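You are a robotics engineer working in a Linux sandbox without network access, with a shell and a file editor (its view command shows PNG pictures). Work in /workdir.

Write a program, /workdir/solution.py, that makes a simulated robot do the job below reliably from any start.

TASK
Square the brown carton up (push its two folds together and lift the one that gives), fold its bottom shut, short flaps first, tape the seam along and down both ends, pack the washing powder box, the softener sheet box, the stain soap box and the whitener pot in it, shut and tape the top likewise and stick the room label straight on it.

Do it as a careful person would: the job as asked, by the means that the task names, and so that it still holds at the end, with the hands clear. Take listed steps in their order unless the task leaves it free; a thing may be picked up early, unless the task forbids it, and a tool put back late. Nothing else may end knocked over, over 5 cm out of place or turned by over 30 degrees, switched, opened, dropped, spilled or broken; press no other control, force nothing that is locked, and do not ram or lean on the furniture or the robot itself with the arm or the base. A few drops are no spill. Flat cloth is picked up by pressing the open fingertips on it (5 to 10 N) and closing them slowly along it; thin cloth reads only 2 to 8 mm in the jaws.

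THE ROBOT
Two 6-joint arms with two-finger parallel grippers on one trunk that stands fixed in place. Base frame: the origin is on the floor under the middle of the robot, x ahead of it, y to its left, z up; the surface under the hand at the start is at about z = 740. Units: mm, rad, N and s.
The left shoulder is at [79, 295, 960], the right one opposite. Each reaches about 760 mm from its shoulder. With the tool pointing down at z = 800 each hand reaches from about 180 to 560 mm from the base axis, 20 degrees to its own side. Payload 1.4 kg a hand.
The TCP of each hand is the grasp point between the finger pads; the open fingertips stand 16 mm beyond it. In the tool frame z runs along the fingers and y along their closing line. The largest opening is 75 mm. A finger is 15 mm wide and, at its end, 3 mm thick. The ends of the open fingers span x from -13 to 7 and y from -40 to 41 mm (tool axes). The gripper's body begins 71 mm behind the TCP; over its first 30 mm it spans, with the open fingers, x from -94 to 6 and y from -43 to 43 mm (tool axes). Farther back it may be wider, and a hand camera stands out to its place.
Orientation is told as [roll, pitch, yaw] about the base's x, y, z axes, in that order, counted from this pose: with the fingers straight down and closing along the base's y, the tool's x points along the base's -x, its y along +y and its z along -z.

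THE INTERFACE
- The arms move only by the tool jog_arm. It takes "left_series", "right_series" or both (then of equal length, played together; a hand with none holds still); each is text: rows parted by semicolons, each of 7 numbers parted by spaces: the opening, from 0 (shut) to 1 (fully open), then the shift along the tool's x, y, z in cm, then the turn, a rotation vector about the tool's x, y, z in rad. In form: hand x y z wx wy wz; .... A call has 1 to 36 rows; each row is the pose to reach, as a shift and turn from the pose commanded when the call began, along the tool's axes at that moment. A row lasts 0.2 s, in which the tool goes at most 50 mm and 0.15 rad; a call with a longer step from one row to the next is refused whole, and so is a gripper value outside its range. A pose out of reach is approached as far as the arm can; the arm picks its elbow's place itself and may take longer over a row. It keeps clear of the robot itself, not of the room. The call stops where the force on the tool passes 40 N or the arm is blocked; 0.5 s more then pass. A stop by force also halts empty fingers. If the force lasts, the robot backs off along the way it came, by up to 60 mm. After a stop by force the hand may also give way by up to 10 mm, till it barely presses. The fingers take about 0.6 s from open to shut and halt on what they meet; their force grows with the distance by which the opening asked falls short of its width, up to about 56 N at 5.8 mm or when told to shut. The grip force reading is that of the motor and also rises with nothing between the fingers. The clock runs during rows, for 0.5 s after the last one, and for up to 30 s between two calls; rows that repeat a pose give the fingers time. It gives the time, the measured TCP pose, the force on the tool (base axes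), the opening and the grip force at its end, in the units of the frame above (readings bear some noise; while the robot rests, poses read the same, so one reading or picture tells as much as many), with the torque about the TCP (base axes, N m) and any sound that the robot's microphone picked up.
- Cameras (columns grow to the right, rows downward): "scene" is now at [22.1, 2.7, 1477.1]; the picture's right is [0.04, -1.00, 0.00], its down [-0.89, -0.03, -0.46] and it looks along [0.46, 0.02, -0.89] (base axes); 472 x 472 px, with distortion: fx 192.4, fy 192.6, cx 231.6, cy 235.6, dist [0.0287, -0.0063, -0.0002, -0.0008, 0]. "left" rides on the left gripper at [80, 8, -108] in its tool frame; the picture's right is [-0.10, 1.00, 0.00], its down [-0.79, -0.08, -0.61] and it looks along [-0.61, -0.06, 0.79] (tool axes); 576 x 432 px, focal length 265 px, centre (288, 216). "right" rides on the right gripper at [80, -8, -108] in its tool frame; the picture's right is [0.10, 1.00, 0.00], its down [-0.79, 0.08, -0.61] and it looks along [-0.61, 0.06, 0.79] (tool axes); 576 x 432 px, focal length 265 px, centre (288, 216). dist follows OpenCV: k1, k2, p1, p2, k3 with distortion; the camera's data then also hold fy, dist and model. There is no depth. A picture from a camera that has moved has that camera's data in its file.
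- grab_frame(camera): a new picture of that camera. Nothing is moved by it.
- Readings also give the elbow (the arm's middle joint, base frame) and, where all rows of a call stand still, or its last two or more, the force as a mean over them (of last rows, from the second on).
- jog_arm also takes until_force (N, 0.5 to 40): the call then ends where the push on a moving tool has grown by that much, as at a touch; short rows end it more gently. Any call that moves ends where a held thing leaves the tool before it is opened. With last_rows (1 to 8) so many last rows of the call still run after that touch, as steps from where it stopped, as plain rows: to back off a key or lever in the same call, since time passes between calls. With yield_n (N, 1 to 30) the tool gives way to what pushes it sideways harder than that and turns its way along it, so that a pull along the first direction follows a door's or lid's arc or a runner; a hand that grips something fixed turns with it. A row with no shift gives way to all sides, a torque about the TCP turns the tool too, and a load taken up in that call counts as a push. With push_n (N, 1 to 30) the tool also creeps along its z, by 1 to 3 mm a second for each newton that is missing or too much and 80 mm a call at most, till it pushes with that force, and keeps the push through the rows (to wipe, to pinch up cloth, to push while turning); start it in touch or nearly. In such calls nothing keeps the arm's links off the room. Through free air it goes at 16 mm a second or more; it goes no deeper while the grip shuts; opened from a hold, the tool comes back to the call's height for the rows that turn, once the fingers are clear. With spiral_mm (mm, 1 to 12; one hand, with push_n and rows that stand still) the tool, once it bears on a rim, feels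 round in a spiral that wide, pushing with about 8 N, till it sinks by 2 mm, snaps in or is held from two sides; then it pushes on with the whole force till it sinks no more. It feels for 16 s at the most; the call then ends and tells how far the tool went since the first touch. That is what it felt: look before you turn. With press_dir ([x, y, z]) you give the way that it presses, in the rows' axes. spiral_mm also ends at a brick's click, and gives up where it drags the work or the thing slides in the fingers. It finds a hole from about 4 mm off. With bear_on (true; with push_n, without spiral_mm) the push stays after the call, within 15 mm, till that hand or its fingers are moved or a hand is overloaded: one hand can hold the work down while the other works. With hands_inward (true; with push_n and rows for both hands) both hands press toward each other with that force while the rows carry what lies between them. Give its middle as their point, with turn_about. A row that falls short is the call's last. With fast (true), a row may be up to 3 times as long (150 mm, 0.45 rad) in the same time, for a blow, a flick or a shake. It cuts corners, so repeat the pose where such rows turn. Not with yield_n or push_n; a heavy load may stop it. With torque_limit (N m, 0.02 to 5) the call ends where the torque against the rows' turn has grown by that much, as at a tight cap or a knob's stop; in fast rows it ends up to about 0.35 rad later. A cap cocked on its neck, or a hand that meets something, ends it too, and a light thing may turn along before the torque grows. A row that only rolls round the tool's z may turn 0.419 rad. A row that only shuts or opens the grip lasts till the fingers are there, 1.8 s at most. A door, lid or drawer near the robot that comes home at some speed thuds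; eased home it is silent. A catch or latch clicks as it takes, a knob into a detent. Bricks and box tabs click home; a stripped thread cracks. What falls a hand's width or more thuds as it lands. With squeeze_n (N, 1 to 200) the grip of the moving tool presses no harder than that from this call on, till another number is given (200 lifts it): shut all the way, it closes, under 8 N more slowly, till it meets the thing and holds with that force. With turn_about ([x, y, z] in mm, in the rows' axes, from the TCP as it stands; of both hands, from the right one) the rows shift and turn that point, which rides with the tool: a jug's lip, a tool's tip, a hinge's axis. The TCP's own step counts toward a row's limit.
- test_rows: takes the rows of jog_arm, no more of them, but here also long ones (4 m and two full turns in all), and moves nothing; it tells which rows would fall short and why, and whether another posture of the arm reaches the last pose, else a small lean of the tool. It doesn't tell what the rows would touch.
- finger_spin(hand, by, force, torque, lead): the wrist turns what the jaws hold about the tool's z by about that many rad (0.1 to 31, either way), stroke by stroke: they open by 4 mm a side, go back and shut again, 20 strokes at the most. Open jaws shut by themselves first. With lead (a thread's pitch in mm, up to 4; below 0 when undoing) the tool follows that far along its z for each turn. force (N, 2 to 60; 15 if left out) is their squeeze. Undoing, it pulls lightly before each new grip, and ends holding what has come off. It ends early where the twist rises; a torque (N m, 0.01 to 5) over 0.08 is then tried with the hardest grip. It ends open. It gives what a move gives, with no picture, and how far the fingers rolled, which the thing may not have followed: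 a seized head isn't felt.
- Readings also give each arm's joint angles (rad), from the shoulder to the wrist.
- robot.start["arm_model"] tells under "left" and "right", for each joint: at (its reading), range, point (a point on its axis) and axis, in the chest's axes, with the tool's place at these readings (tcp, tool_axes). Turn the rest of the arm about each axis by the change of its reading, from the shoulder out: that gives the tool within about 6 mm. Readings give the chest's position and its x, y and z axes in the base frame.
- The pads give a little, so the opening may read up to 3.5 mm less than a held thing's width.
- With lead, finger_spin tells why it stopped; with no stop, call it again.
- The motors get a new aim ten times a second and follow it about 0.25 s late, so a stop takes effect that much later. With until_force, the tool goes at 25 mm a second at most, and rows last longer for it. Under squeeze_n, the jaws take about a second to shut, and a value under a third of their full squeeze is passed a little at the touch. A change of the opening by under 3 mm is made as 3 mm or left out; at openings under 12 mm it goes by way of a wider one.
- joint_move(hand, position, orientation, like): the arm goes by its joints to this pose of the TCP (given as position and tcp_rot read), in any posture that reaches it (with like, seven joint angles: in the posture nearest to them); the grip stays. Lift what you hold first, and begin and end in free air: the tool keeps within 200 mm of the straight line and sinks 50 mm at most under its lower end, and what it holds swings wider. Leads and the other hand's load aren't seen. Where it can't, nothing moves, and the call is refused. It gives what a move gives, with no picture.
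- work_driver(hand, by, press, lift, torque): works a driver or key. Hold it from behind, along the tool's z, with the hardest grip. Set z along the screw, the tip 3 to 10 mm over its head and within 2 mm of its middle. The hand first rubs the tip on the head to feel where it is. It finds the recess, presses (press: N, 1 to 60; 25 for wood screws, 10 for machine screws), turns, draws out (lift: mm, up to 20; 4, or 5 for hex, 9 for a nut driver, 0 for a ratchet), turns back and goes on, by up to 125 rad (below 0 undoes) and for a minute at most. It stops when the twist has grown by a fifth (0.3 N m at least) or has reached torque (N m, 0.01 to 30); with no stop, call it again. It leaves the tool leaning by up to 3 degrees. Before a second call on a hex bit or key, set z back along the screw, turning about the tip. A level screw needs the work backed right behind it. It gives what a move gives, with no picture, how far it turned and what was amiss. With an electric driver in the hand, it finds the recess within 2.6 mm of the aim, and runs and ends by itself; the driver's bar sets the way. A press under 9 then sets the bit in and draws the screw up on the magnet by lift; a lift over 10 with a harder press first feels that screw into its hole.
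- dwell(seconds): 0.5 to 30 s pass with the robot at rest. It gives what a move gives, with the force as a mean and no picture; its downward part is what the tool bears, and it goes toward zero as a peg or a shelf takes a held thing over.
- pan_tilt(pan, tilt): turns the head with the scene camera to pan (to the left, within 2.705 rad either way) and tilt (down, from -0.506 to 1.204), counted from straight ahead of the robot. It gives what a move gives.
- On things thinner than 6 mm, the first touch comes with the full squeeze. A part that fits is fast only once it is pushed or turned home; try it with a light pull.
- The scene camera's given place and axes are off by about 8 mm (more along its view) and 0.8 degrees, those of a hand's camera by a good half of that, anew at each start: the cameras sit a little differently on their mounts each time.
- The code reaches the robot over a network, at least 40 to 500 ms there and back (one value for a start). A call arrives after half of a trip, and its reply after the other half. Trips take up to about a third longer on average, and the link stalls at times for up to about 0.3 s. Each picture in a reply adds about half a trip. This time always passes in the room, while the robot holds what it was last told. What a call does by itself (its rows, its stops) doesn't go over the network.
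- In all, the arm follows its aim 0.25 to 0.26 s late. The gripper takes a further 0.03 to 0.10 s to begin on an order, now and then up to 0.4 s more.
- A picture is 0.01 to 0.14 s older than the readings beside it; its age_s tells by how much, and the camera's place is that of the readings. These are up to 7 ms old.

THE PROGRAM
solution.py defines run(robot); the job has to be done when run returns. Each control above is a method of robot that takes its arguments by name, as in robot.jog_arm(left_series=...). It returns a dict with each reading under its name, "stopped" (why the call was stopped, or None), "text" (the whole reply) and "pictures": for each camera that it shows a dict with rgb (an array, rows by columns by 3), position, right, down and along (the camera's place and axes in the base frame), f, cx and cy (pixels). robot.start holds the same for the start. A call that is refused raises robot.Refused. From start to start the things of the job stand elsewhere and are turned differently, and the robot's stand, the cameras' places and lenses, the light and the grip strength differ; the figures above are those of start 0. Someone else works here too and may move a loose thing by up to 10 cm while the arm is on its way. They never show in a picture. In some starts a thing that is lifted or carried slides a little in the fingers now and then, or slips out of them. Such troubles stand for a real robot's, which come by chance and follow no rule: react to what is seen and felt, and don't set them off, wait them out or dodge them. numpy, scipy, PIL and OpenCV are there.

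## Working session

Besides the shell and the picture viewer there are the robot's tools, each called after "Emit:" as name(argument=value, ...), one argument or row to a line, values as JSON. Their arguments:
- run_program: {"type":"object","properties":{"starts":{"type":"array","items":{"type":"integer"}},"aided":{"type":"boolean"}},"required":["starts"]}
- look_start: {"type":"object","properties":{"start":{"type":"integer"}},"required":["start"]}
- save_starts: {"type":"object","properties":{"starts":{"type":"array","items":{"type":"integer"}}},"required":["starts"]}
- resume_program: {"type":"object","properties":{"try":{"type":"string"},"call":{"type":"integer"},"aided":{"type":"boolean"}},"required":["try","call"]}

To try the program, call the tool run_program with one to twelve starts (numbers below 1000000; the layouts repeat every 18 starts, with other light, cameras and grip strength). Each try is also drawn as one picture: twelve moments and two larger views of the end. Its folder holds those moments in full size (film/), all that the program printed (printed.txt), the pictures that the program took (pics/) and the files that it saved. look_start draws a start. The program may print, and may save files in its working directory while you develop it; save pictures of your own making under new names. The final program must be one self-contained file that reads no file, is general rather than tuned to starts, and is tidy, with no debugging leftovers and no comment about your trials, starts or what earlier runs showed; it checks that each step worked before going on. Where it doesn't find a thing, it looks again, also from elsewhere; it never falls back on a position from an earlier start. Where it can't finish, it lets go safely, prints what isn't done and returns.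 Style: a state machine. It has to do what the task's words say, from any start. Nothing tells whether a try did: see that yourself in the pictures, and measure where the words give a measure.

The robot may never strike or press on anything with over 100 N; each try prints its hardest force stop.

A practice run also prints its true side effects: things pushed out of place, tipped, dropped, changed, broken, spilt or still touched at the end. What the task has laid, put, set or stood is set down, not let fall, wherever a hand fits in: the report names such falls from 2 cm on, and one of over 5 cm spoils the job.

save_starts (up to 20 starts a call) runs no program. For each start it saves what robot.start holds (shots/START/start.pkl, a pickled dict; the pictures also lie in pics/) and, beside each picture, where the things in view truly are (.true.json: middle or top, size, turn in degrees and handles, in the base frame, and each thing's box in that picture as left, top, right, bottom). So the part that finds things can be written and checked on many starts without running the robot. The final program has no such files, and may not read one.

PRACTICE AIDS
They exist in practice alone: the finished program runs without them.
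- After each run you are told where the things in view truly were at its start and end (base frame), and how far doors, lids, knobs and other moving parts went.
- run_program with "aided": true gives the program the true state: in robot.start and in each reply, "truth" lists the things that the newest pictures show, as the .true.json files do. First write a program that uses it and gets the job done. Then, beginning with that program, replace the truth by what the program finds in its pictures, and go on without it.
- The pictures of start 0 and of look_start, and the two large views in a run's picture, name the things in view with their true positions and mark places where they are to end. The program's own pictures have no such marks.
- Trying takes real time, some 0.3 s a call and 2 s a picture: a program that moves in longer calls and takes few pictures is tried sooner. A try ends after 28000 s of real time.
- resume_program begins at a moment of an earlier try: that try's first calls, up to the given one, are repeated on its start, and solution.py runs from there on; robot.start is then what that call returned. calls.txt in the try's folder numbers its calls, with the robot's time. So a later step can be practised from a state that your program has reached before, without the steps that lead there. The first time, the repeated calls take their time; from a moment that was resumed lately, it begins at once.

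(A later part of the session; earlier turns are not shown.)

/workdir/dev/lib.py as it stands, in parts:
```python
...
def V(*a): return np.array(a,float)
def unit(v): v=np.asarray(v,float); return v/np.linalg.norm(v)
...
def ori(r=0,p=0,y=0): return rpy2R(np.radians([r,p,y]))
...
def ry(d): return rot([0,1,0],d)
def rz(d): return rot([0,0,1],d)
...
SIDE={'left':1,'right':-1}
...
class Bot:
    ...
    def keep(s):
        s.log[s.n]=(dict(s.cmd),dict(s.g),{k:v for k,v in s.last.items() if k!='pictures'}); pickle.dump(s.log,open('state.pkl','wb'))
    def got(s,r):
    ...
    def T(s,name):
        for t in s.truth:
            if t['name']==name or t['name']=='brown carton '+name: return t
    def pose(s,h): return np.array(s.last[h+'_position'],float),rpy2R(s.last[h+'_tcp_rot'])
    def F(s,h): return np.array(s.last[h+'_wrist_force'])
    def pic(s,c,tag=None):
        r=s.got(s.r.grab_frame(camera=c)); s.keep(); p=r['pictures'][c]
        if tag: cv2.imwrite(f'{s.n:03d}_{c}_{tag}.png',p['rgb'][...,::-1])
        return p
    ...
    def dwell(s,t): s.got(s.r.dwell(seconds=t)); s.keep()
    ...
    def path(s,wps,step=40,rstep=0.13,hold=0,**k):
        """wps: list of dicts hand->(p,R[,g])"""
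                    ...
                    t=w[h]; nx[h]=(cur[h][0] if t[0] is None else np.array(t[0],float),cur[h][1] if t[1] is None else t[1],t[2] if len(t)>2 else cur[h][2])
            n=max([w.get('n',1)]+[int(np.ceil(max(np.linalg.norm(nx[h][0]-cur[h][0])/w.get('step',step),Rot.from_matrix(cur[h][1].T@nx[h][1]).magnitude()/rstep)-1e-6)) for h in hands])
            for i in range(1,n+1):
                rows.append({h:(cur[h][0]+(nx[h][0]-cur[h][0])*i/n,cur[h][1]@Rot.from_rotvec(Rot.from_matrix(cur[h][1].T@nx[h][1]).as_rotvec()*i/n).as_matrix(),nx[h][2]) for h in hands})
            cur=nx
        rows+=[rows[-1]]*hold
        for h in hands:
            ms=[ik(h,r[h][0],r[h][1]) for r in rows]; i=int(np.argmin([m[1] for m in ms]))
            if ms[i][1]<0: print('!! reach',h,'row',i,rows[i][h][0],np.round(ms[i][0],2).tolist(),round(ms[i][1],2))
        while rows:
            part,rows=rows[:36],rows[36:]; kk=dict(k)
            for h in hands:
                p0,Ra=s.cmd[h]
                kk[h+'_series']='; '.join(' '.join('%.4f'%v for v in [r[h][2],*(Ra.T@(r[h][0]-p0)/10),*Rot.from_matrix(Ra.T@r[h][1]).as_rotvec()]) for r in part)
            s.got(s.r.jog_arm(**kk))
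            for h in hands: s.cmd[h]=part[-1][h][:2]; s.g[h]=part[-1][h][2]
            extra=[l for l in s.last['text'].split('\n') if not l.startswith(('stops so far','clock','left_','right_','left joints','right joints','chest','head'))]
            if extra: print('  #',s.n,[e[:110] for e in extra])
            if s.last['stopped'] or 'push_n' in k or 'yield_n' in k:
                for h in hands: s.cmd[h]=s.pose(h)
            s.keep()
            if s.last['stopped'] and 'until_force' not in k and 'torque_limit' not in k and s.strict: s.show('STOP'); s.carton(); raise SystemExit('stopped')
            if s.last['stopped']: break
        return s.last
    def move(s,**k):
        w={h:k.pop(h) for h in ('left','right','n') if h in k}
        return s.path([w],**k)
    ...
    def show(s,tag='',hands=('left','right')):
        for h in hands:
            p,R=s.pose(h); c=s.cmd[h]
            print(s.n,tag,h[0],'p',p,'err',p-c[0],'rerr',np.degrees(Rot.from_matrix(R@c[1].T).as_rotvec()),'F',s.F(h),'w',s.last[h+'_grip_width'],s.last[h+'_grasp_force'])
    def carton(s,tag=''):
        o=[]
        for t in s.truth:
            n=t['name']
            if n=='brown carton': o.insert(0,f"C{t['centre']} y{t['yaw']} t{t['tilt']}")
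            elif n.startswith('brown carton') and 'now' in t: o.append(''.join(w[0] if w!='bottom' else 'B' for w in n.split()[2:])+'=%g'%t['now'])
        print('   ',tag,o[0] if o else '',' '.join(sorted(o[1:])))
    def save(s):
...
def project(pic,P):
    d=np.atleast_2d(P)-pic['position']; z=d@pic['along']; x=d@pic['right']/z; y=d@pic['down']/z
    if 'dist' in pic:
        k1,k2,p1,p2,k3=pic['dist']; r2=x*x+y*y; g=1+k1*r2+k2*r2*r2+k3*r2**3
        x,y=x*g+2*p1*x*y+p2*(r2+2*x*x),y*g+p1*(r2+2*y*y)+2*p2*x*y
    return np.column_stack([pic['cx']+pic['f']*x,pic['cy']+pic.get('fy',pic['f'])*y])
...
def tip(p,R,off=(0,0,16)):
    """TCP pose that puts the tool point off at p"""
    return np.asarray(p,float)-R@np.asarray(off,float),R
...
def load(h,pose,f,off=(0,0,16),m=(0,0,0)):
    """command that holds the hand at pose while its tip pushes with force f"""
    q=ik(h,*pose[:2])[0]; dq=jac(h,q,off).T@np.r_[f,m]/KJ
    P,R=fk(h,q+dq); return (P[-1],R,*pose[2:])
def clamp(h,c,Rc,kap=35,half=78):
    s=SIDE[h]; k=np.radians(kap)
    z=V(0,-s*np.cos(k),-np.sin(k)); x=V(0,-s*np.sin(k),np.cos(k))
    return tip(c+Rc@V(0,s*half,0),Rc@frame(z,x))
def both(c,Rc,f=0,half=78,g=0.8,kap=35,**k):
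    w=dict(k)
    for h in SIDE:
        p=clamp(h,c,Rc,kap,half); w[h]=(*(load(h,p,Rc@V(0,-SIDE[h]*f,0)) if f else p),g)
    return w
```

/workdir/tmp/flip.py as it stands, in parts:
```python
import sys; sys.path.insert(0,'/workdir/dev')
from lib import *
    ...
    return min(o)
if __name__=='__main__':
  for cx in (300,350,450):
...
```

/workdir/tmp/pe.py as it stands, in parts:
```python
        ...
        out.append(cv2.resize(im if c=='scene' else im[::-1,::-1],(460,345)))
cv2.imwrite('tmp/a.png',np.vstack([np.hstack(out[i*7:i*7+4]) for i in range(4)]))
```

```bash
cd /workdir; cut -c1-250 runs/016_start0/printed.txt | head -14; grep -n "joint 4\|row" runs/016_start0/calls.txt | head
```

```text
!! reach left row 13 [265.2 104.7 893. ] [0.33, 0.03, 3.15, -1.08, 1.03, 2.04] -0.1
  # 39 ['left hand out of reach, approached as far as the arm can: row 13 (row 13: joint 3 at its end (1 is at the shou']
39  l p [263.8 112.2 934.3] err [-2.8 14.  71.3] rerr [ 0.6  0.7 -1.2] F [1.3 2.8 2. ] w 60.1 0.0
39  r p [ 318.2 -158.3  925. ] err [  0.4 -15.7  62. ] rerr [-0.9 -0.   0.1] F [-0.2 -2.2  3.4] w 59.7 0.1
     C[282.0, 55.0, 853.0] y102.0 t92 bBf=-0 btf=0.1 bw=88.1 fBf=0.2 ftf=0 lBf=0 ltf=0 lw=91.9 rBf=1 rw=91.9
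!! reach left row 3 [273.3  66.9 863. ] [0.53, 0.51, 3.07, -1.51, 1.2, 2.16] -0.1
  # 41 ['left hand out of reach, approached as far as the arm can: row 3 (row 3: joint 3, 6 at its end (1 is at the sho']
41  l p [267.5  99.3 933. ] err [-5.1 44.7 54. ] rerr [3.5 3.2 2.4] F [-0.4  3.4  3.3] w 60.1 0.1
41  r p [ 313.3 -134.1  922.7] err [ 14.7 -31.3  54.1] rerr [-1.6 -0.2 -2.3] F [ 4.8 -3.9 -2.6] w 59.7 0.1
     C[282.0, 56.0, 854.0] y102.0 t92 bBf=-0 btf=0.1 bw=88.2 fBf=0.2 ftf=0 lBf=0 ltf=0 lw=91.8 rBf=1 rw=91.8
!! reach left row 0 [277.6  59.4 894.5] [0.48, 0.29, 3.02, -1.29, 1.07, 2.1] -0.05
42  l p [285.1 111.1 972.2] err [-2.4 42.3 46.6] rerr [3.5 3.4 4. ] F [-0.7 -2.2 -4.2] w 60.1 0.0
42  r p [ 317.2 -121.9  974.5] err [ 16.3 -28.7  54.9] rerr [-1.7 -1.6 -2.3] F [ 4.1 -2.1  0.1] w 59.7 0.1
     C[282.0, 56.0, 854.0] y102.0 t92 bBf=-0 btf=0.1 bw=88.4 fBf=0.2 ftf=0 lBf=0 ltf=0 lw=91.6 rBf=1 rw=91.6
```

```bash
cd /workdir; cat > tmp/top.py <<'E'
import sys; sys.path.insert(0,'/workdir/dev')
from lib import *
import glob
def topview(p,z=740,x0=120,x1=820,y0=-600,y1=560,mm=2.3):
    X,Y=np.meshgrid(np.arange(x1,x0,-mm),np.arange(y1,y0,-mm),indexing='ij')
    uv=project(p,np.column_stack([X.ravel(),Y.ravel(),np.full(X.size,z)])).astype(np.float32)
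    im=cv2.remap(p['rgb'][...,::-1].copy(),uv[:,0].reshape(X.shape),uv[:,1].reshape(X.shape),cv2.INTER_CUBIC)
    for x in range(200,x1,100): cv2.line(im,(0,int((x1-x)/mm)),(8,int((x1-x)/mm)),(0,255,255)); cv2.putText(im,str(x),(10,int((x1-x)/mm)+4),0,.35,(0,255,255))
    for y in range(-500,y1,100):
        for x in range(200,x1,100): cv2.circle(im,(int((y1-y)/mm),int((x1-x)/mm)),1,(0,0,255) if y else (0,255,0),-1)
    return im
if __name__=='__main__':
    ims=[]
    for s in range(18):
        p=pickle.load(open(f'shots/{s}/start.pkl','rb'))['pictures']['scene']
        im=topview(p); cv2.putText(im,str(s),(440,20),0,.7,(0,255,255),2); ims.append(im)
    cv2.imwrite('tmp/a.png',np.vstack([np.hstack(ims[i:i+3]) for i in range(0,18,3)]))
E
python3 tmp/top.py
```

```text
(no output)
```

View /workdir/tmp/a.png

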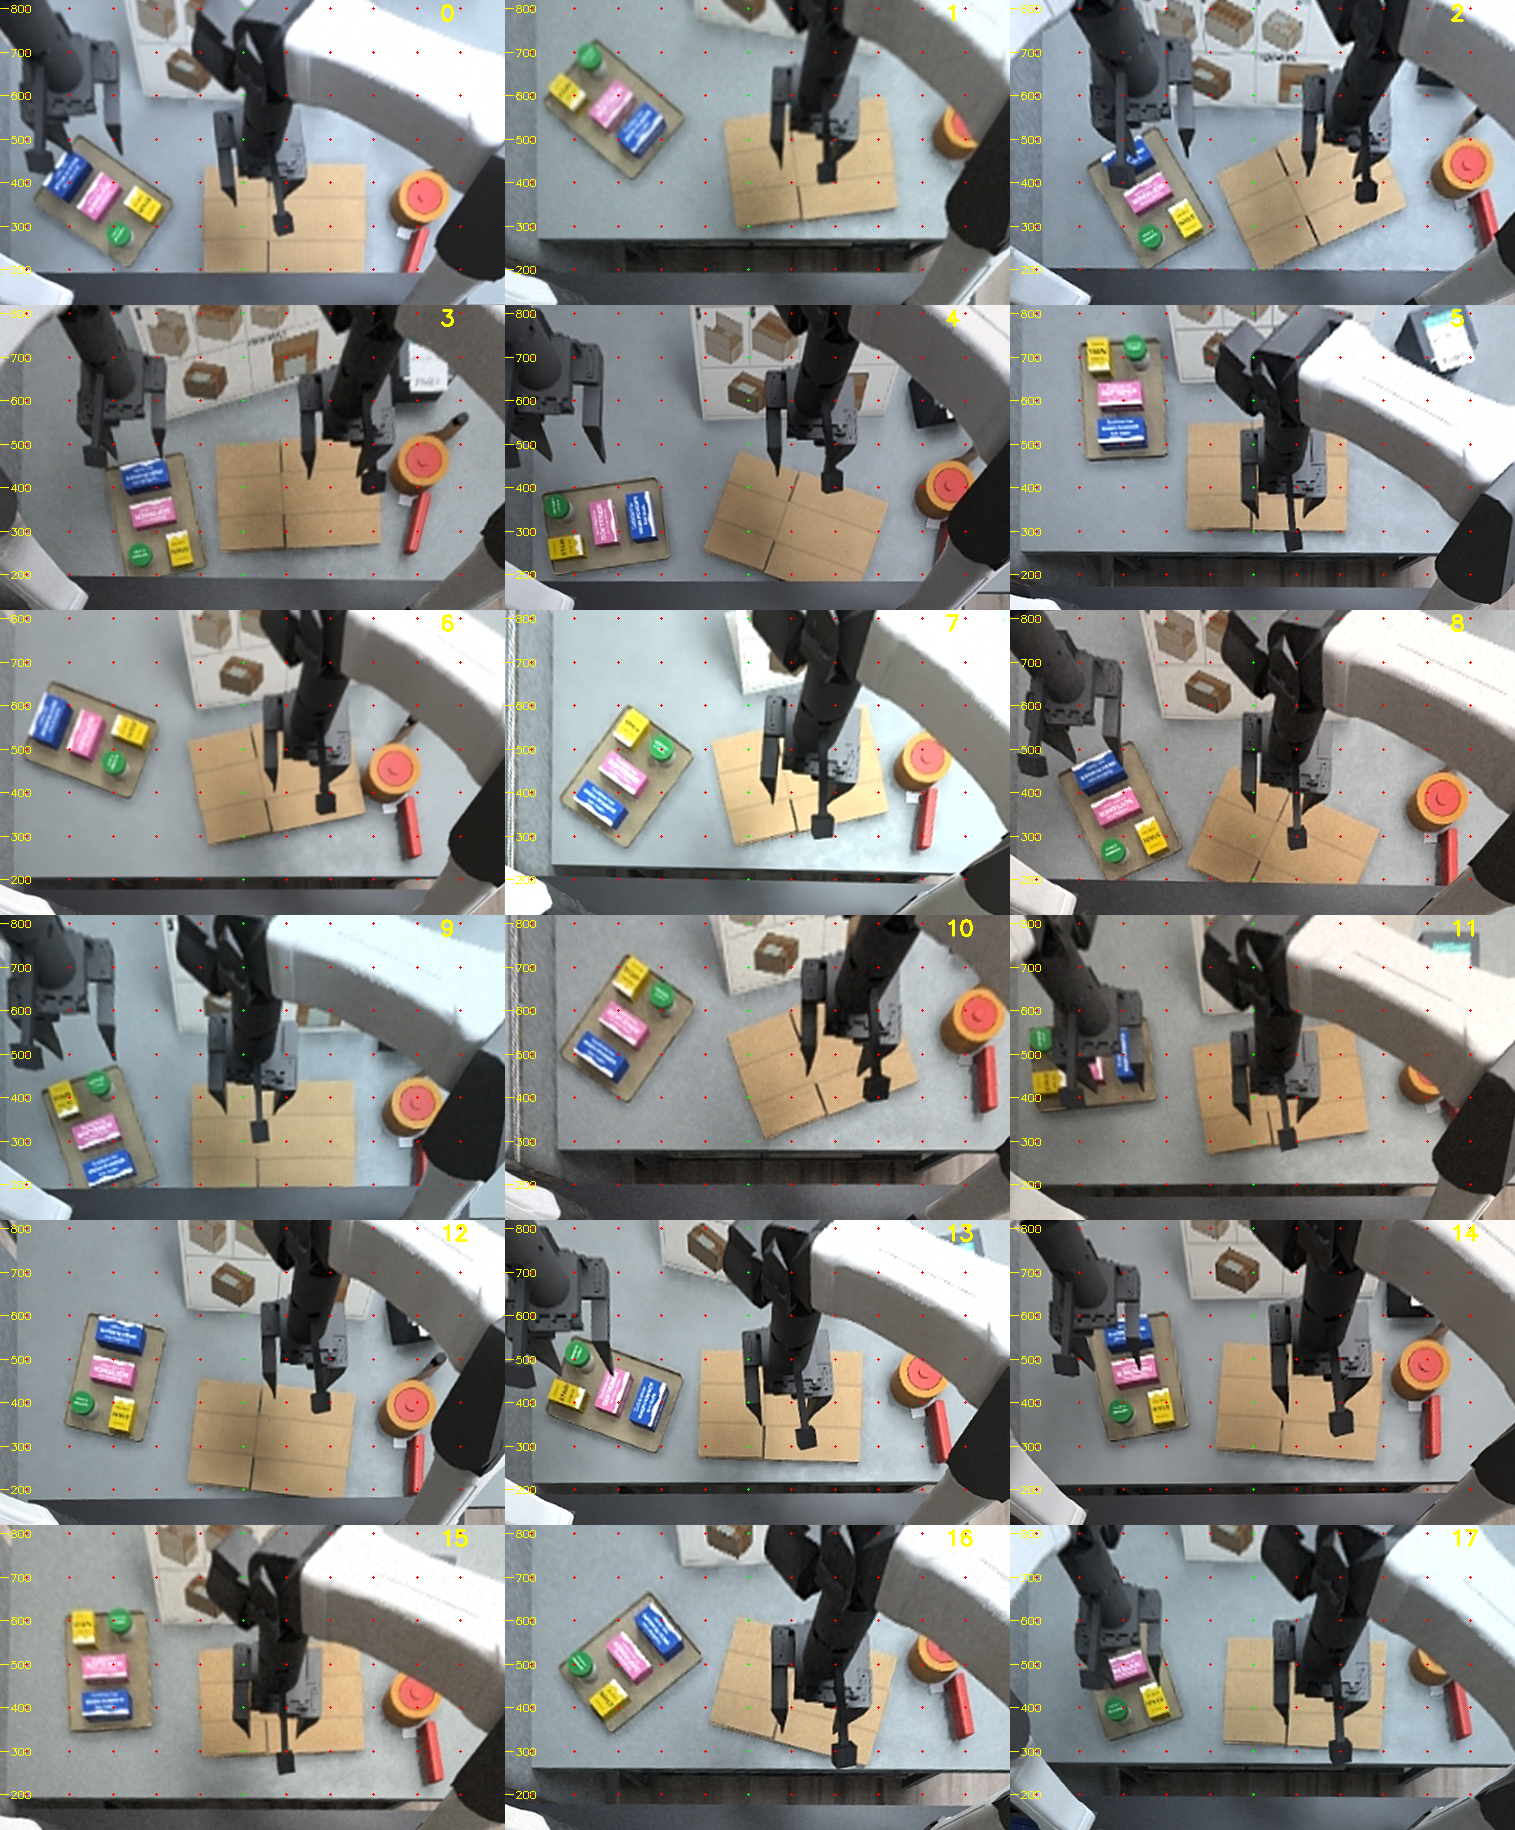

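```bash
cd /workdir
python3 - <<'E'
s=open('dev/lib.py').read()
s=s.replace("            if ms[i][1]<0: print('!! reach',h,'row',i,rows[i][h][0],np.round(ms[i][0],2).tolist(),round(ms[i][1],2))\n","            if ms[i][1]<0:\n                print('!! reach',h,'row',i,rows[i][h][0],np.round(ms[i][0],2).tolist(),round(ms[i][1],2))\n                if s.strict: raise SystemExit('reach')\n")
s=s.replace("            if s.last['stopped']: break\n","            if 'out of reach' in s.last['text'] and s.strict: print(s.last['text'][:600]); raise SystemExit('short')\n            if s.last['stopped']: break\n")
s=s.replace("""        print('   ',tag,o[0] if o else '',' '.join(sorted(o[1:])))""","""        o=o[:1]+[x for x in o[1:] if abs(float(x.split('=')[1]))>1.5 and x[:2] not in('bw','rw')]+[x for x in o[1:] if x[:2]=='rw' and not any(y[:2]=='lw' for y in o)]
        print('   ',s.n,tag,o[0] if o else '',' '.join(sorted(o[1:])))""")
open('dev/lib.py','w').write(s)
E
cat > dev/st.py <<'E'
from lib import *
def flat_pose(b):
    t=b.T('brown carton'); Y=rz(t['yaw']+90); c=V(*t['centre']); c[2]=740
    return c-75*Y[:,1],t['yaw']+90
def drag(b,goal):
    c,a=flat_pose(b); G=0.02
    def w(c,a,z,f=0,**k):
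        o=dict(k)
        for h,s in SIDE.items():
            p=tip(c+rz(a)@V(0,s*120,z),ori(0,-10,a-s*10)); o[h]=(*(load(h,p,[0,0,-f]) if f else p),G)
        return o
    b.path([w(c,a,120),w(c,a,25),w(c,a,6,n=3),w(c,a,6,6,n=2)],hold=2); b.show()
    b.path([w(goal,0,6,6,step=15)],hold=2); b.show(); b.carton()
    b.path([w(goal,0,60,n=4)]); b.carton()
def square(b,yB,top=128):
    c,a=flat_pose(b); Y=rz(a); offL=V(0,20,16); gL=.53
    P=lambda y,z: c+Y@V(0,y,z)
    RL=Y@ori(-25); RR=Y@ori(5); ey=Y[:,1]; ez=V(0,0,1)
    b.path([dict(left=(*tip(P(205,70),RL,offL),gL),right=(*tip(P(-200,70),RR),.02)),dict(left=tip(P(203,25),RL,offL),right=tip(P(-198,25),RR)),dict(left=tip(P(203,-4),RL,offL),right=tip(P(-196,-6),RR),n=3)],hold=2); b.show()
    for f,z in ((3,0),(8,0),(14,0),(14,10),(14,20),(18,30),(22,40),(22,60)):
        b.move(left=load('left',tip(P(182-z*z/440,z-1),RL,offL),-f*ey+ez*(f*z/370+(1 if z else -1)),offL),right=load('right',tip(P(-192,0),RR),f*ey-5*ez),n=2,hold=1)
    b.show(); b.carton()
    off=V(0,20,14)
    def step(th,f,yC=-196,zC=0,al=5,n=3):
        k=np.clip((th-18)/72,0,1); t=np.radians(th)
        A=P(yC+153+220*np.cos(t),2+220*np.sin(t)); C=P(yC,zC); d=unit(C-A)
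        RL=Y@ry(-25*k)@ori(-25-10*min(1,2*k)); RR=Y@ry(-10*k)@ori(al)
        return dict(left=load('left',tip(A,RL,off),f*d,off),right=load('right',tip(C,RR),-f*(d@ey)*ey-2*(zC<1)*ez),n=n)
    for s in ((20,12),(25,7),(35,5),(45,4),(55,3),(60,1,-196,10,10)):
        b.path([step(*s)],hold=1); b.carton()
    yC=yB-150-c[1]
    b.path([step(68,1,(yC-196)/2,15,25),step(78,1,yC,15,35),step(90,1,yC,15,45)],hold=1); b.carton()
    b.path([step(t,1,yC,15,58,n=1) for t in range(90,top-5,4)],hold=2); b.carton('top'); b.show()
    b.path([step(t,0,yC,15,58,n=1) for t in range(top-8,99,-4)],hold=1); b.carton()
    p,R=b.cmd['left']; b.path([dict(left=(p+(0,40,25),R),n=4),dict(left=(p+(0,150,30),R))]); b.carton()
    p,R=b.cmd['right']; b.path([dict(right=(p+(0,-50,40),R)),dict(right=(p+(0,-80,150),R))]); b.carton()
def tube(b):
    """centre and axes (x: bottom to top, y: towards the front wall)"""
    f=V(*b.T('brown carton')['centre']); k=b.T('back wall'); 
    return (f+V(*k['centre']))/2,f-V(*k['centre']),V(*k['axis'])
def tipover(b,c,yaw,goal,z1,p0=-50,f=8,ang=90,g=.8,lift=55):
    Y=rz(yaw)
    b.path([both(c+V(0,0,90),Y@ry(p0+10),half=130,g=g),both(c,Y@ry(p0),half=110,g=g)],hold=1)
    b.path([both(c,Y@ry(p0),half=78,n=4,g=g),both(c,Y@ry(p0),f,n=3,g=g)],hold=2); b.show(); b.carton()
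    hi=V(*goal,max(c[2],z1)+lift)
    b.path([both(hi,ry(p0),f,n=5,g=g)],hold=1); b.carton()
    b.path([both(hi+V(0,0,(z1-max(c[2],z1))*max(0,t-45)/45),ry(p0+t),f,g=g) for t in range(5,ang+1,5)],hold=1); b.show(); b.carton()
    b.path([both(V(*goal,z1-5),ry(p0+ang),f,n=6,g=g)],hold=2); b.show(); b.carton()
    b.path([both(V(*goal,z1),ry(p0+ang),0,n=3,g=g),both(V(*goal,z1+10),ry(p0+ang),0,half=120,n=3,g=g),both(V(*goal,z1+80),ry(0),0,half=150,g=g)],hold=1); b.carton()
E
cat > solution.py <<'E'
import sys; sys.path.insert(0,'/workdir/dev')
from st import *
def probe(b):
    for a in (0,30,50,60,70,80):
        for g in (0.02,):
            R=ori(a,-10); b.path([dict(right=(*tip([380,-100,830],R),g)),dict(right=tip([380,-100,790],R))],hold=2)
            b.move(right=tip([380,-100,715],R),until_force=12); p,R=b.pose('right'); print(a,g,'tip z',(p+R[:,2]*16)[2],R[:,2].round(2).tolist(),b.F('right'))
            b.move(right=tip([380,-100,830],R))
def run(robot):
    b=Bot(robot)
    if 'start0' not in os.getcwd(): return probe(b)
    drag(b,V(405,-75,740))
    square(b,60)
    b.pic('scene'); c,n,ax=tube(b); print(c,n,ax)
    tipover(b,c,np.degrees(np.arctan2(-n[0],n[1])),(405,-15),863,p0=-55)
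    b.pic('scene'); b.carton()
E
```

```text
(no output)
```

Emit:
run_program(
  starts=[0,11],
  aided=true,
)

```text
start 0: the program crashed; ended at 45 s after 25 calls; force stops 0; side effects: kit carton left is still touched; kit tub is still touched; picture: runs/017_start0/film.png
truly, at the start (base frame, mm): brown carton middle [308.0, -19.0, 742.0], turned -90.0 degrees; washing powder box middle [401.0, 391.0, 760.0], turned 145.0 degrees; brown carton inside top [266.0, -19.0, 818.0], turned -90.0 degrees; softener sheet box middle [352.0, 321.0, 757.0], turned 145.0 degrees; stain soap box middle [335.0, 222.0, 757.0], turned 145.0 degrees; whitener pot middle [264.0, 271.0, 764.0], turned 145.0 degrees; room label middle [550.0, -365.0, 815.0], turned -108.0 degrees; brown carton left bottom flap middle [226.0, 17.0, 748.0], turned to 0.0 degrees (shut 90.0, open 0.0); brown carton left wall middle [308.0, 16.0, 748.0], turned to 2.0 degrees (shut 90.0, open 0.0); brown carton front bottom flap middle [222.0, -18.0, 742.0], turned to 0.0 degrees (shut 90.0, open 0.0); brown carton left top flap middle [391.0, 16.0, 748.0], turned to 0.0 degrees (shut 90.0, open 0.0); brown carton front top flap middle [395.0, -19.0, 742.0], turned to 0.0 degrees (shut 90.0, open 0.0); brown carton back bottom flap middle [221.0, -168.0, 751.0], turned to 0.0 degrees (shut 90.0, open 0.0); brown carton back wall middle [307.0, -169.0, 751.0], turned to 178.0 degrees (shut 90.0, open 0.0); goods tray middle [350.0, 319.0, 746.0], turned 145.0 degrees; brown carton back top flap middle [394.0, -169.0, 751.0], turned to 0.0 degrees (shut 90.0, open 0.0)
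truly, at the end (base frame, mm): brown carton middle [320.0, 144.0, 765.0], turned -73.0 degrees; washing powder box middle [401.0, 391.0, 760.0], turned 145.0 degrees; brown carton inside top [284.0, 116.0, 840.0], turned -73.0 degrees; softener sheet box middle [352.0, 321.0, 757.0], turned 145.0 degrees; stain soap box middle [335.0, 222.0, 757.0], turned 145.0 degrees; whitener pot middle [298.0, 265.0, 764.0], turned 143.0 degrees; room label middle [550.0, -365.0, 815.0], turned -108.0 degrees; brown carton left wall middle [309.0, 179.0, 817.0], turned to 31.6 degrees (shut 90.0, open 0.0); brown carton back wall middle [361.0, 8.0, 819.0], turned to 148.4 degrees (shut 90.0, open 0.0); brown carton back bottom flap middle [278.0, -17.0, 819.0], turned to 0.0 degrees (shut 90.0, open 0.0); brown carton left bottom flap middle [230.0, 156.0, 817.0], turned to 0.0 degrees (shut 90.0, open 0.0); brown carton left top flap middle [388.0, 203.0, 817.0], turned to 0.1 degrees (shut 90.0, open 0.0); brown carton right bottom flap middle [292.0, -51.0, 767.0], turned to 1.1 degrees (shut 90.0, open 0.0); brown carton front bottom flap middle [237.0, 119.0, 766.0], turned to 1.2 degrees (shut 90.0, open 0.0); brown carton front top flap middle [402.0, 169.0, 765.0], turned to -0.0 degrees (shut 90.0, open 0.0); brown carton back top flap middle [443.0, 33.0, 819.0], turned to 0.0 degrees (shut 90.0, open 0.0)
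truly, parts that move: brown carton left bottom flap turns from 90 (shut) to 0 (open) degrees: 0 at the start, 0 to 0 on the way, 0 at the end; brown carton left wall turns from 90 (shut) to 0 (open) degrees: 2 at the start, 2 to 128.7 on the way, 31.6 at the end; brown carton front bottom flap turns from 90 (shut) to 0 (open) degrees: 0 at the start, 0 to 1.2 on the way, 1.2 at the end; brown carton left top flap turns from 90 (shut) to 0 (open) degrees: 0 at the start, 0 to 0.1 on the way, 0.1 at the end; brown carton front top flap turns from 90 (shut) to 0 (open) degrees: 0 at the start, 0 to 0 on the way, -0 at the end; brown carton back bottom flap turns from 90 (shut) to 0 (open) degrees: 0 at the start, 0 to 0 on the way, 0 at the end; brown carton back wall turns from 90 (shut) to 0 (open) degrees: 178 at the start, 51.3 to 178 on the way, 148.4 at the end; brown carton back top flap turns from 90 (shut) to 0 (open) degrees: 0 at the start, 0 to 0 on the way, 0 at the end
1  l p [305.3  25.  767.7] err [  7.4 -10.2  17.5] rerr [-2.3 -1.2 -0.6] F [-0.4 -0.2  7.4] w 2.3 0.1
1  r p [ 304.2 -212.7  765.2] err [7.3 4.8 9.4] rerr [ 0.7 -1.4 -0.3] F [1.  0.7 9.3] w 2.3 0.0
2  l p [386.1  39.4 765.3] err [ -6.2 -13.8  19.1] rerr [-2.7  0.1  0.1] F [-9.7  3.4  6.1] w 2.3 0.1
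2  r p [ 373.9 -198.3  766.5] err [-17.6   0.5  15.7] rerr [-0.2  3.1 -0.6] F [-9.4 -0.1 10.9] w 2.3 0.0
    2  C[384.0, -6.0, 742.0] y-93.0 t0 lw=2
    3  C[383.0, -5.0, 742.0] y-92.0 t0 lw=2
4  l p [392.7 112.5 768.1] err [5.6 0.9 9.1] rerr [ 0.5 -1.1  0.9] F [ 0.5 -0.6  3. ] w 39.3 0.0
4  r p [ 378.3 -279.9  758.4] err [ 4.8 -2.7  8.5] rerr [-0.6 -0.8 -0.5] F [ 0.4 -1.   3.3] w 2.3 0.1
12  l p [373.1  79.7 823. ] err [ -9.3  87.4 -62.9] rerr [22.2  4.3  5.6] F [-2.7 20.1 -1.2] w 40.9 8.0
12  r p [ 382.2 -264.8  755.6] err [ 10.1 -78.6 -11.7] rerr [-18.9  -2.4  -0.9] F [  0.  -19.4   2.4] w 0.7 0.1
    12  C[376.0, -7.0, 768.0] y-89.0 t14 lw=15.1
    13  C[375.0, -8.0, 769.0] y-89.0 t14 lw=15.6
    14  C[377.0, -10.0, 777.0] y-89.0 t19 lw=19.9
    15  C[377.0, -16.0, 794.0] y-89.0 t28 lw=28.8
    16  C[376.0, -26.0, 808.0] y-88.0 t36 lw=37.4
    17  C[378.0, -42.0, 823.0] y-90.0 t47 lw=49.3
    18  C[371.0, -64.0, 831.0] y-89.0 t53 lw=55.2
    19  C[377.0, 57.0, 853.0] y-91.0 t88 lw=96.9
    20 top C[345.0, 18.0, 833.0] y100.0 t127 lw=128.7
20  l p [367.7 -53.1 945.8] err [-1.4  6.8  1.5] rerr [ 0.3 -0.  -0.3] F [-6.   7.  -0.3] w 39.3 0.1
20  r p [ 379.6 -106.3  761.6] err [ 1.6 -3.2 -2. ] rerr [-1.9  0.7 -1. ] F [ 0.9 -0.9  1.1] w 2.3 0.0
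    21  C[341.0, 47.0, 848.0] y101.0 t109 lw=109.1
    22  C[324.0, 138.0, 836.0] y-79.0 t59 lw=58.6
    23  C[324.0, 141.0, 835.0] y-79.0 t57 lw=57.2
[338.   65.5 836. ] [-28. 151.  -2.] [-1.  -0.2  0. ]
!! reach left row 6 [306.2 144.1 846.7] [0.0, 0.8, 2.97, -1.71, 0.7, 1.71] -0.18
reach

start 11: the program ran to its end; ended at 41 s after 18 calls; force stops 0; side effects: none; picture: runs/017_start11/film.png
truly, at the start (base frame, mm): brown carton middle [417.0, 17.0, 742.0], turned -82.0 degrees; washing powder box middle [493.0, 278.0, 760.0], turned 6.0 degrees; brown carton inside top [376.0, 11.0, 818.0], turned -82.0 degrees; softener sheet box middle [485.0, 363.0, 757.0], turned 6.0 degrees; stain soap box middle [433.0, 449.0, 757.0], turned 6.0 degrees; whitener pot middle [518.0, 457.0, 764.0], turned 6.0 degrees; room label middle [632.0, -403.0, 815.0], turned -91.0 degrees; brown carton front bottom flap middle [332.0, 4.0, 742.0], turned to 0.0 degrees (shut 90.0, open 0.0); brown carton left bottom flap middle [331.0, 40.0, 748.0], turned to 0.0 degrees (shut 90.0, open 0.0); brown carton back bottom flap middle [354.0, -144.0, 751.0], turned to 0.0 degrees (shut 90.0, open 0.0); brown carton left wall middle [412.0, 52.0, 748.0], turned to 2.0 degrees (shut 90.0, open 0.0); brown carton back wall middle [439.0, -131.0, 751.0], turned to 178.0 degrees (shut 90.0, open 0.0); goods tray middle [484.0, 366.0, 746.0], turned 6.0 degrees; brown carton left top flap middle [494.0, 64.0, 748.0], turned to 0.0 degrees (shut 90.0, open 0.0); brown carton front top flap middle [503.0, 29.0, 742.0], turned to 0.0 degrees (shut 90.0, open 0.0); brown carton back top flap middle [525.0, -119.0, 751.0], turned to 0.0 degrees (shut 90.0, open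 0.0)
truly, at the end (base frame, mm): brown carton middle [433.0, 24.0, 742.0], turned -89.0 degrees; washing powder box middle [493.0, 278.0, 760.0], turned 6.0 degrees; brown carton inside top [391.0, 23.0, 818.0], turned -89.0 degrees; softener sheet box middle [485.0, 363.0, 757.0], turned 6.0 degrees; stain soap box middle [433.0, 449.0, 757.0], turned 6.0 degrees; whitener pot middle [518.0, 457.0, 764.0], turned 6.0 degrees; room label middle [632.0, -403.0, 815.0], turned -91.0 degrees; brown carton back bottom flap middle [350.0, -128.0, 751.0], turned to 0.4 degrees (shut 90.0, open 0.0); brown carton back wall middle [437.0, -126.0, 751.0], turned to 178.0 degrees (shut 90.0, open 0.0); brown carton back top flap middle [523.0, -124.0, 751.0], turned to 0.0 degrees (shut 90.0, open 0.0); brown carton front bottom flap middle [347.0, 22.0, 742.0], turned to 0.0 degrees (shut 90.0, open 0.0); brown carton left bottom flap middle [350.0, 57.0, 748.0], turned to 0.0 degrees (shut 90.0, open 0.0); brown carton left wall middle [432.0, 59.0, 748.0], turned to 2.0 degrees (shut 90.0, open 0.0); brown carton front top flap middle [520.0, 26.0, 742.0], turned to -0.0 degrees (shut 90.0, open 0.0); brown carton left top flap middle [515.0, 61.0, 748.0], turned to 0.0 degrees (shut 90.0, open 0.0); red tape gun middle [416.0, -402.0, 769.0], turned 22.0 degrees
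truly, parts that move: brown carton front bottom flap turns from 90 (shut) to 0 (open) degrees: 0 at the start, 0 to 0 on the way, 0 at the end; brown carton left bottom flap turns from 90 (shut) to 0 (open) degrees: 0 at the start, 0 to 0 on the way, 0 at the end; brown carton back bottom flap turns from 90 (shut) to 0 (open) degrees: 0 at the start, 0 to 0.5 on the way, 0.4 at the end; brown carton left wall turns from 90 (shut) to 0 (open) degrees: 2 at the start, 2 to 2 on the way, 2 at the end; brown carton back wall turns from 90 (shut) to 0 (open) degrees: 178 at the start, 178 to 178 on the way, 178 at the end; brown carton left top flap turns from 90 (shut) to 0 (open) degrees: 0 at the start, 0 to 0 on the way, 0 at the end; brown carton front top flap turns from 90 (shut) to 0 (open) degrees: 0 at the start, 0 to 0 on the way, -0 at the end; brown carton back top flap turns from 90 (shut) to 0 (open) degrees: 0 at the start, 0 to 0 on the way, 0 at the end
  # 2 ['stopped in row 2 (right hand): the force on the tool changed by as much as was asked; the commanded pose now l']
0 0.02 tip z 755.3729238736566 [0.18, 0.02, -0.98] [-0.2  0.4  3.3]
  # 5 ['stopped in row 2 (right hand): the force on the tool changed by as much as was asked; the commanded pose now l']
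30 0.02 tip z 757.4005843883411 [0.15, 0.54, -0.83] [ 0.4 -0.9  3.2]
  # 8 ['stopped in row 2 (right hand): the force on the tool changed by as much as was asked; the commanded pose now l']
50 0.02 tip z 757.105064303525 [0.1, 0.81, -0.57] [-0.1 -1.   0.1]
  # 11 ['stopped in row 2 (right hand): the force on the tool changed by as much as was asked; the commanded pose now l']
60 0.02 tip z 755.9347742927107 [0.06, 0.9, -0.42] [ 1.6 -0.2 -1. ]
  # 14 ['stopped in row 2 (right hand): the force on the tool changed by as much as was asked; the commanded pose now l']
70 0.02 tip z 758.5834972459462 [0.05, 0.94, -0.34] [ 0.7 -0.2  0.9]
  # 17 ['stopped in row 2 (right hand): the force on the tool changed by as much as was asked; the commanded pose now l']
80 0.02 tip z 780.5192394166794 [0.0, 0.99, -0.12] [ 1.1 -0.3  0.2]
```

```bash
cd /workdir
cat > solution.py <<'E'
import sys; sys.path.insert(0,'/workdir/dev')
from st import *
def run(robot):
    b=Bot(robot,res=(17,20))
    for i in range(3): b.dwell(20); b.show(); b.carton()
    p,R=b.cmd['left']
    for d in ((0,30,15),(0,60,25),(0,80,40),(0,100,50),(0,130,55),(0,160,55),(0,220,55)):
        b.move(left=(p+d,R),hold=1); b.carton(str(d))
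    b.dwell(10); b.carton()
E
```

```text
(no output)
```

Emit:
resume_program(
  try="017_start0",
  call=20,
  aided=true,
)

```text
start 0: the program ran to its end; ended at 115 s after 11 calls; force stops 0; side effects: none; picture: runs/018_start0/film.png
truly, at the start (base frame, mm): brown carton middle [308.0, -19.0, 742.0], turned -90.0 degrees; washing powder box middle [401.0, 391.0, 760.0], turned 145.0 degrees; brown carton inside top [266.0, -19.0, 818.0], turned -90.0 degrees; softener sheet box middle [352.0, 321.0, 757.0], turned 145.0 degrees; stain soap box middle [335.0, 222.0, 757.0], turned 145.0 degrees; whitener pot middle [264.0, 271.0, 764.0], turned 145.0 degrees; room label middle [550.0, -365.0, 815.0], turned -108.0 degrees; brown carton left bottom flap middle [226.0, 17.0, 748.0], turned to 0.0 degrees (shut 90.0, open 0.0); brown carton left wall middle [308.0, 16.0, 748.0], turned to 2.0 degrees (shut 90.0, open 0.0); brown carton front bottom flap middle [222.0, -18.0, 742.0], turned to 0.0 degrees (shut 90.0, open 0.0); brown carton left top flap middle [391.0, 16.0, 748.0], turned to 0.0 degrees (shut 90.0, open 0.0); brown carton front top flap middle [395.0, -19.0, 742.0], turned to 0.0 degrees (shut 90.0, open 0.0); brown carton back bottom flap middle [221.0, -168.0, 751.0], turned to 0.0 degrees (shut 90.0, open 0.0); brown carton back wall middle [307.0, -169.0, 751.0], turned to 178.0 degrees (shut 90.0, open 0.0); goods tray middle [350.0, 319.0, 746.0], turned 145.0 degrees; brown carton back top flap middle [394.0, -169.0, 751.0], turned to 0.0 degrees (shut 90.0, open 0.0)
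truly, at the end (base frame, mm): brown carton middle [331.0, 106.0, 851.0], turned -79.0 degrees; washing powder box middle [401.0, 391.0, 760.0], turned 145.0 degrees; brown carton inside top [303.0, 25.0, 867.0], turned -79.0 degrees; softener sheet box middle [352.0, 321.0, 757.0], turned 145.0 degrees; stain soap box middle [335.0, 222.0, 757.0], turned 145.0 degrees; whitener pot middle [264.0, 271.0, 764.0], turned 145.0 degrees; room label middle [550.0, -365.0, 815.0], turned -108.0 degrees; brown carton back wall middle [359.0, -45.0, 852.0], turned to 102.5 degrees (shut 90.0, open 0.0); brown carton left top flap middle [421.0, 69.0, 960.0], turned to 0.0 degrees (shut 90.0, open 0.0); brown carton left wall middle [340.0, 54.0, 960.0], turned to 77.5 degrees (shut 90.0, open 0.0); brown carton right wall middle [349.0, 7.0, 742.0], turned to 77.5 degrees (shut 90.0, open 0.0); brown carton back top flap middle [444.0, -29.0, 852.0], turned to 0.0 degrees (shut 90.0, open 0.0); brown carton back bottom flap middle [274.0, -61.0, 852.0], turned to 0.0 degrees (shut 90.0, open 0.0); brown carton right bottom flap middle [268.0, -8.0, 743.0], turned to 1.3 degrees (shut 90.0, open 0.0); brown carton front top flap middle [415.0, 122.0, 851.0], turned to 0.0 degrees (shut 90.0, open 0.0); brown carton left bottom flap middle [259.0, 39.0, 960.0], turned to 0.0 degrees (shut 90.0, open 0.0)
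truly, parts that move: brown carton left bottom flap turns from 90 (shut) to 0 (open) degrees: 0 at the start, 0 to 0 on the way, 0 at the end; brown carton left wall turns from 90 (shut) to 0 (open) degrees: 2 at the start, 2 to 128.7 on the way, 77.5 at the end; brown carton front bottom flap turns from 90 (shut) to 0 (open) degrees: 0 at the start, 0 to 0.1 on the way, 0.1 at the end; brown carton left top flap turns from 90 (shut) to 0 (open) degrees: 0 at the start, 0 to 0 on the way, 0 at the end; brown carton front top flap turns from 90 (shut) to 0 (open) degrees: 0 at the start, 0 to 0 on the way, 0 at the end; brown carton back bottom flap turns from 90 (shut) to 0 (open) degrees: 0 at the start, 0 to 0 on the way, 0 at the end; brown carton back wall turns from 90 (shut) to 0 (open) degrees: 178 at the start, 51.3 to 178 on the way, 102.5 at the end; brown carton back top flap turns from 90 (shut) to 0 (open) degrees: 0 at the start, 0 to 0 on the way, 0 at the end
21  l p [369.1 -54.  945.9] err [0.  5.9 1.6] rerr [ 0.5 -0.3 -0. ] F [-5.3  5.8 -1.1] w 39.3 0.4
21  r p [ 378.5 -106.9  761.1] err [ 0.5 -3.8 -2.5] rerr [-1.9  0.9 -1.1] F [ 0.2 -0.5  0.7] w 2.3 0.0
    21  C[345.0, 17.0, 833.0] y99.0 t127 lw=128.4
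22  l p [369.6 -54.8 945.8] err [0.5 5.1 1.5] rerr [ 0.5 -0.3 -0. ] F [-2.1  4.7  0.3] w 39.3 0.9
22  r p [ 378.1 -107.4  760.9] err [ 0.1 -4.3 -2.7] rerr [-1.8  1.  -1.2] F [-0.5 -1.5  0.9] w 2.3 0.1
    22  C[345.0, 16.0, 833.0] y99.0 t127 lw=128.1
23  l p [369.9 -55.3 945.6] err [0.8 4.6 1.3] rerr [ 0.5 -0.3 -0. ] F [-2.8  3.9 -0.1] w 39.3 0.5
23  r p [ 377.8 -107.7  760.5] err [-0.2 -4.6 -3.1] rerr [-1.6  1.1 -1.3] F [-0.3 -1.4  0.7] w 2.3 0.1
    23  C[345.0, 16.0, 833.0] y99.0 t127 lw=128.1
    24 (0, 30, 15) C[346.0, 24.0, 839.0] y101.0 t123 lw=122.2
    25 (0, 60, 25) C[343.0, 38.0, 844.0] y101.0 t114 lw=114.4
    26 (0, 80, 40) C[341.0, 50.0, 849.0] y101.0 t108 lw=107.5
    27 (0, 100, 50) C[334.0, 89.0, 853.0] y-79.0 t87 lw=86.9
    28 (0, 130, 55) C[331.0, 106.0, 851.0] y-79.0 t78 lw=77.7
    29 (0, 160, 55) C[331.0, 106.0, 851.0] y-79.0 t78 lw=77.5
    30 (0, 220, 55) C[331.0, 106.0, 851.0] y-79.0 t78 lw=77.5
    31  C[331.0, 106.0, 851.0] y-79.0 t78 lw=77.5
```

```bash
cd /workdir; sed -i 's/^    for i in range(3): b.dwell(20).*$//' solution.py
```

```text
(no output)
```

Emit:
resume_program(
  try="017_start0",
  call=20,
  aided=true,
)

```text
start 0: the program ran to its end; ended at 53 s after 8 calls; force stops 0; side effects: none; picture: runs/019_start0/film.png
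truly, at the start (base frame, mm): brown carton middle [308.0, -19.0, 742.0], turned -90.0 degrees; washing powder box middle [401.0, 391.0, 760.0], turned 145.0 degrees; brown carton inside top [266.0, -19.0, 818.0], turned -90.0 degrees; softener sheet box middle [352.0, 321.0, 757.0], turned 145.0 degrees; stain soap box middle [335.0, 222.0, 757.0], turned 145.0 degrees; whitener pot middle [264.0, 271.0, 764.0], turned 145.0 degrees; room label middle [550.0, -365.0, 815.0], turned -108.0 degrees; brown carton left bottom flap middle [226.0, 17.0, 748.0], turned to 0.0 degrees (shut 90.0, open 0.0); brown carton left wall middle [308.0, 16.0, 748.0], turned to 2.0 degrees (shut 90.0, open 0.0); brown carton front bottom flap middle [222.0, -18.0, 742.0], turned to 0.0 degrees (shut 90.0, open 0.0); brown carton left top flap middle [391.0, 16.0, 748.0], turned to 0.0 degrees (shut 90.0, open 0.0); brown carton front top flap middle [395.0, -19.0, 742.0], turned to 0.0 degrees (shut 90.0, open 0.0); brown carton back bottom flap middle [221.0, -168.0, 751.0], turned to 0.0 degrees (shut 90.0, open 0.0); brown carton back wall middle [307.0, -169.0, 751.0], turned to 178.0 degrees (shut 90.0, open 0.0); goods tray middle [350.0, 319.0, 746.0], turned 145.0 degrees; brown carton back top flap middle [394.0, -169.0, 751.0], turned to 0.0 degrees (shut 90.0, open 0.0)
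truly, at the end (base frame, mm): brown carton middle [324.0, 143.0, 834.0], turned -79.0 degrees; washing powder box middle [401.0, 391.0, 760.0], turned 145.0 degrees; softener sheet box middle [352.0, 321.0, 757.0], turned 145.0 degrees; whitener pot middle [264.0, 271.0, 764.0], turned 145.0 degrees; room label middle [550.0, -365.0, 815.0], turned -108.0 degrees; brown carton left top flap middle [408.0, 142.0, 929.0], turned to 0.0 degrees (shut 90.0, open 0.0); brown carton left wall middle [327.0, 127.0, 929.0], turned to 56.6 degrees (shut 90.0, open 0.0); brown carton right wall middle [350.0, 8.0, 742.0], turned to 56.6 degrees (shut 90.0, open 0.0); brown carton back wall middle [353.0, -7.0, 837.0], turned to 123.4 degrees (shut 90.0, open 0.0); brown carton right top flap middle [431.0, 24.0, 742.0], turned to 0.1 degrees (shut 90.0, open 0.0); brown carton back top flap middle [437.0, 9.0, 837.0], turned to 0.0 degrees (shut 90.0, open 0.0); brown carton right bottom flap middle [269.0, -7.0, 743.0], turned to 1.3 degrees (shut 90.0, open 0.0); brown carton back bottom flap middle [268.0, -24.0, 837.0], turned to 0.0 degrees (shut 90.0, open 0.0); brown carton left bottom flap middle [246.0, 112.0, 929.0], turned to 0.0 degrees (shut 90.0, open 0.0); brown carton front top flap middle [409.0, 159.0, 834.0], turned to 0.0 degrees (shut 90.0, open 0.0); brown carton front bottom flap middle [239.0, 127.0, 834.0], turned to 0.1 degrees (shut 90.0, open 0.0)
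truly, parts that move: brown carton left bottom flap turns from 90 (shut) to 0 (open) degrees: 0 at the start, 0 to 0 on the way, 0 at the end; brown carton left wall turns from 90 (shut) to 0 (open) degrees: 2 at the start, 2 to 128.7 on the way, 56.6 at the end; brown carton front bottom flap turns from 90 (shut) to 0 (open) degrees: 0 at the start, 0 to 0.1 on the way, 0.1 at the end; brown carton left top flap turns from 90 (shut) to 0 (open) degrees: 0 at the start, 0 to 0 on the way, 0 at the end; brown carton front top flap turns from 90 (shut) to 0 (open) degrees: 0 at the start, 0 to 0 on the way, 0 at the end; brown carton back bottom flap turns from 90 (shut) to 0 (open) degrees: 0 at the start, 0 to 0 on the way, 0 at the end; brown carton back wall turns from 90 (shut) to 0 (open) degrees: 178 at the start, 51.3 to 178 on the way, 123.4 at the end; brown carton back top flap turns from 90 (shut) to 0 (open) degrees: 0 at the start, 0 to 0 on the way, 0 at the end
    21 (0, 30, 15) C[346.0, 24.0, 840.0] y101.0 t123 lw=121.8
    22 (0, 60, 25) C[344.0, 38.0, 844.0] y101.0 t115 lw=114.6
    23 (0, 80, 40) C[341.0, 51.0, 849.0] y101.0 t108 lw=107.7
    24 (0, 100, 50) C[331.0, 108.0, 850.0] y-79.0 t77 lw=76.7
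    25 (0, 130, 55) C[324.0, 143.0, 834.0] y-79.0 t57 lw=56.7
    26 (0, 160, 55) C[324.0, 143.0, 834.0] y-79.0 t57 lw=56.6
    27 (0, 220, 55) C[324.0, 143.0, 834.0] y-79.0 t57 lw=56.6
    28  C[324.0, 143.0, 834.0] y-79.0 t57 lw=56.6
```

```bash
cd /workdir
cat >> dev/st.py <<'E'
def clearp(h,q):
    P,R=fk(h,q); o=[]
    for a,b_,r in ((P[1],P[2],32),(P[2],P[3],35),(P[3],P[3]+R[:,2]*90,40)):
        for t in np.linspace(0,1,6):
            p=a+(b_-a)*t; o.append(np.hypot(max(p[0]-155,0),max(p[2]-890,0))-r)
    return min(o)
def margin(h,poses):
    m=9
    for p in poses:
        q,g=ik(h,*p[:2]); m=min(m,g,clearp(h,q)/100)
    return m
def tipover(b,c,yaw,goal,z1,f=8,ang=90,g=.8,lift=55,kap=35):
    Y=rz(yaw); I=np.eye(3); top=max(c[2],z1)+lift; G=V(*goal,0); Z=V(0,0,1)
    A=[(c+90*Z,Y,10,130,0,1),(c,Y,0,110,0,1)]
    B=[(c,Y,0,78,0,4),(c,Y,0,78,f,3)]
    C=[((c+G)/2*(1,1,0)+Z*top,rz(yaw/2),0,78,f,5)]+[(G+Z*(top+(z1+lift-top)*max(0,t-45)/45),I,t,78,f,1) for t in range(5,ang+1,5)]
    D=[(G+Z*(z1-5),I,ang,78,f,6)]
    E=[(G+Z*z1,I,ang,78,0,3),(G+Z*(z1+10),I,ang,120,0,3),(G+Z*(z1+80),I,ang-30,150,0,1)]
    def pose(h,w,p0):
        R=w[1]@ry(p0+w[2]); p=clamp(h,w[0],R,kap,w[3])
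        return (*(load(h,p,R@V(0,-SIDE[h]*w[4],0)) if w[4] else p),g)
    P0={}
    for h in SIDE:
        sc={p0:margin(h,[pose(h,w,p0) for w in A+B+C[::3]+D+E]) for p0 in range(-70,-19,5)}; P0[h]=max(sc,key=sc.get); print(h,P0[h],round(sc[P0[h]],2))
    for part in (A,B,C,D,E):
        b.path([dict(n=w[5],**{h:pose(h,w,P0[h]) for h in SIDE}) for w in part],hold=2); b.carton()
        if part is B or part is D: b.show()
E
cat > solution.py <<'E'
import sys; sys.path.insert(0,'/workdir/dev')
from st import *
def run(robot):
    b=Bot(robot,res=(18,30))
    p,R=b.cmd['right']; b.path([dict(right=(p+(0,-50,40),R)),dict(right=(p+(0,-80,150),R))]); b.carton()
    b.pic('scene'); c,n,ax=tube(b); print(c,n,ax)
    tipover(b,c,np.degrees(np.arctan2(-n[0],n[1])),(390,-15),863)
    b.pic('scene'); b.carton()
E
```

```text
(no output)
```

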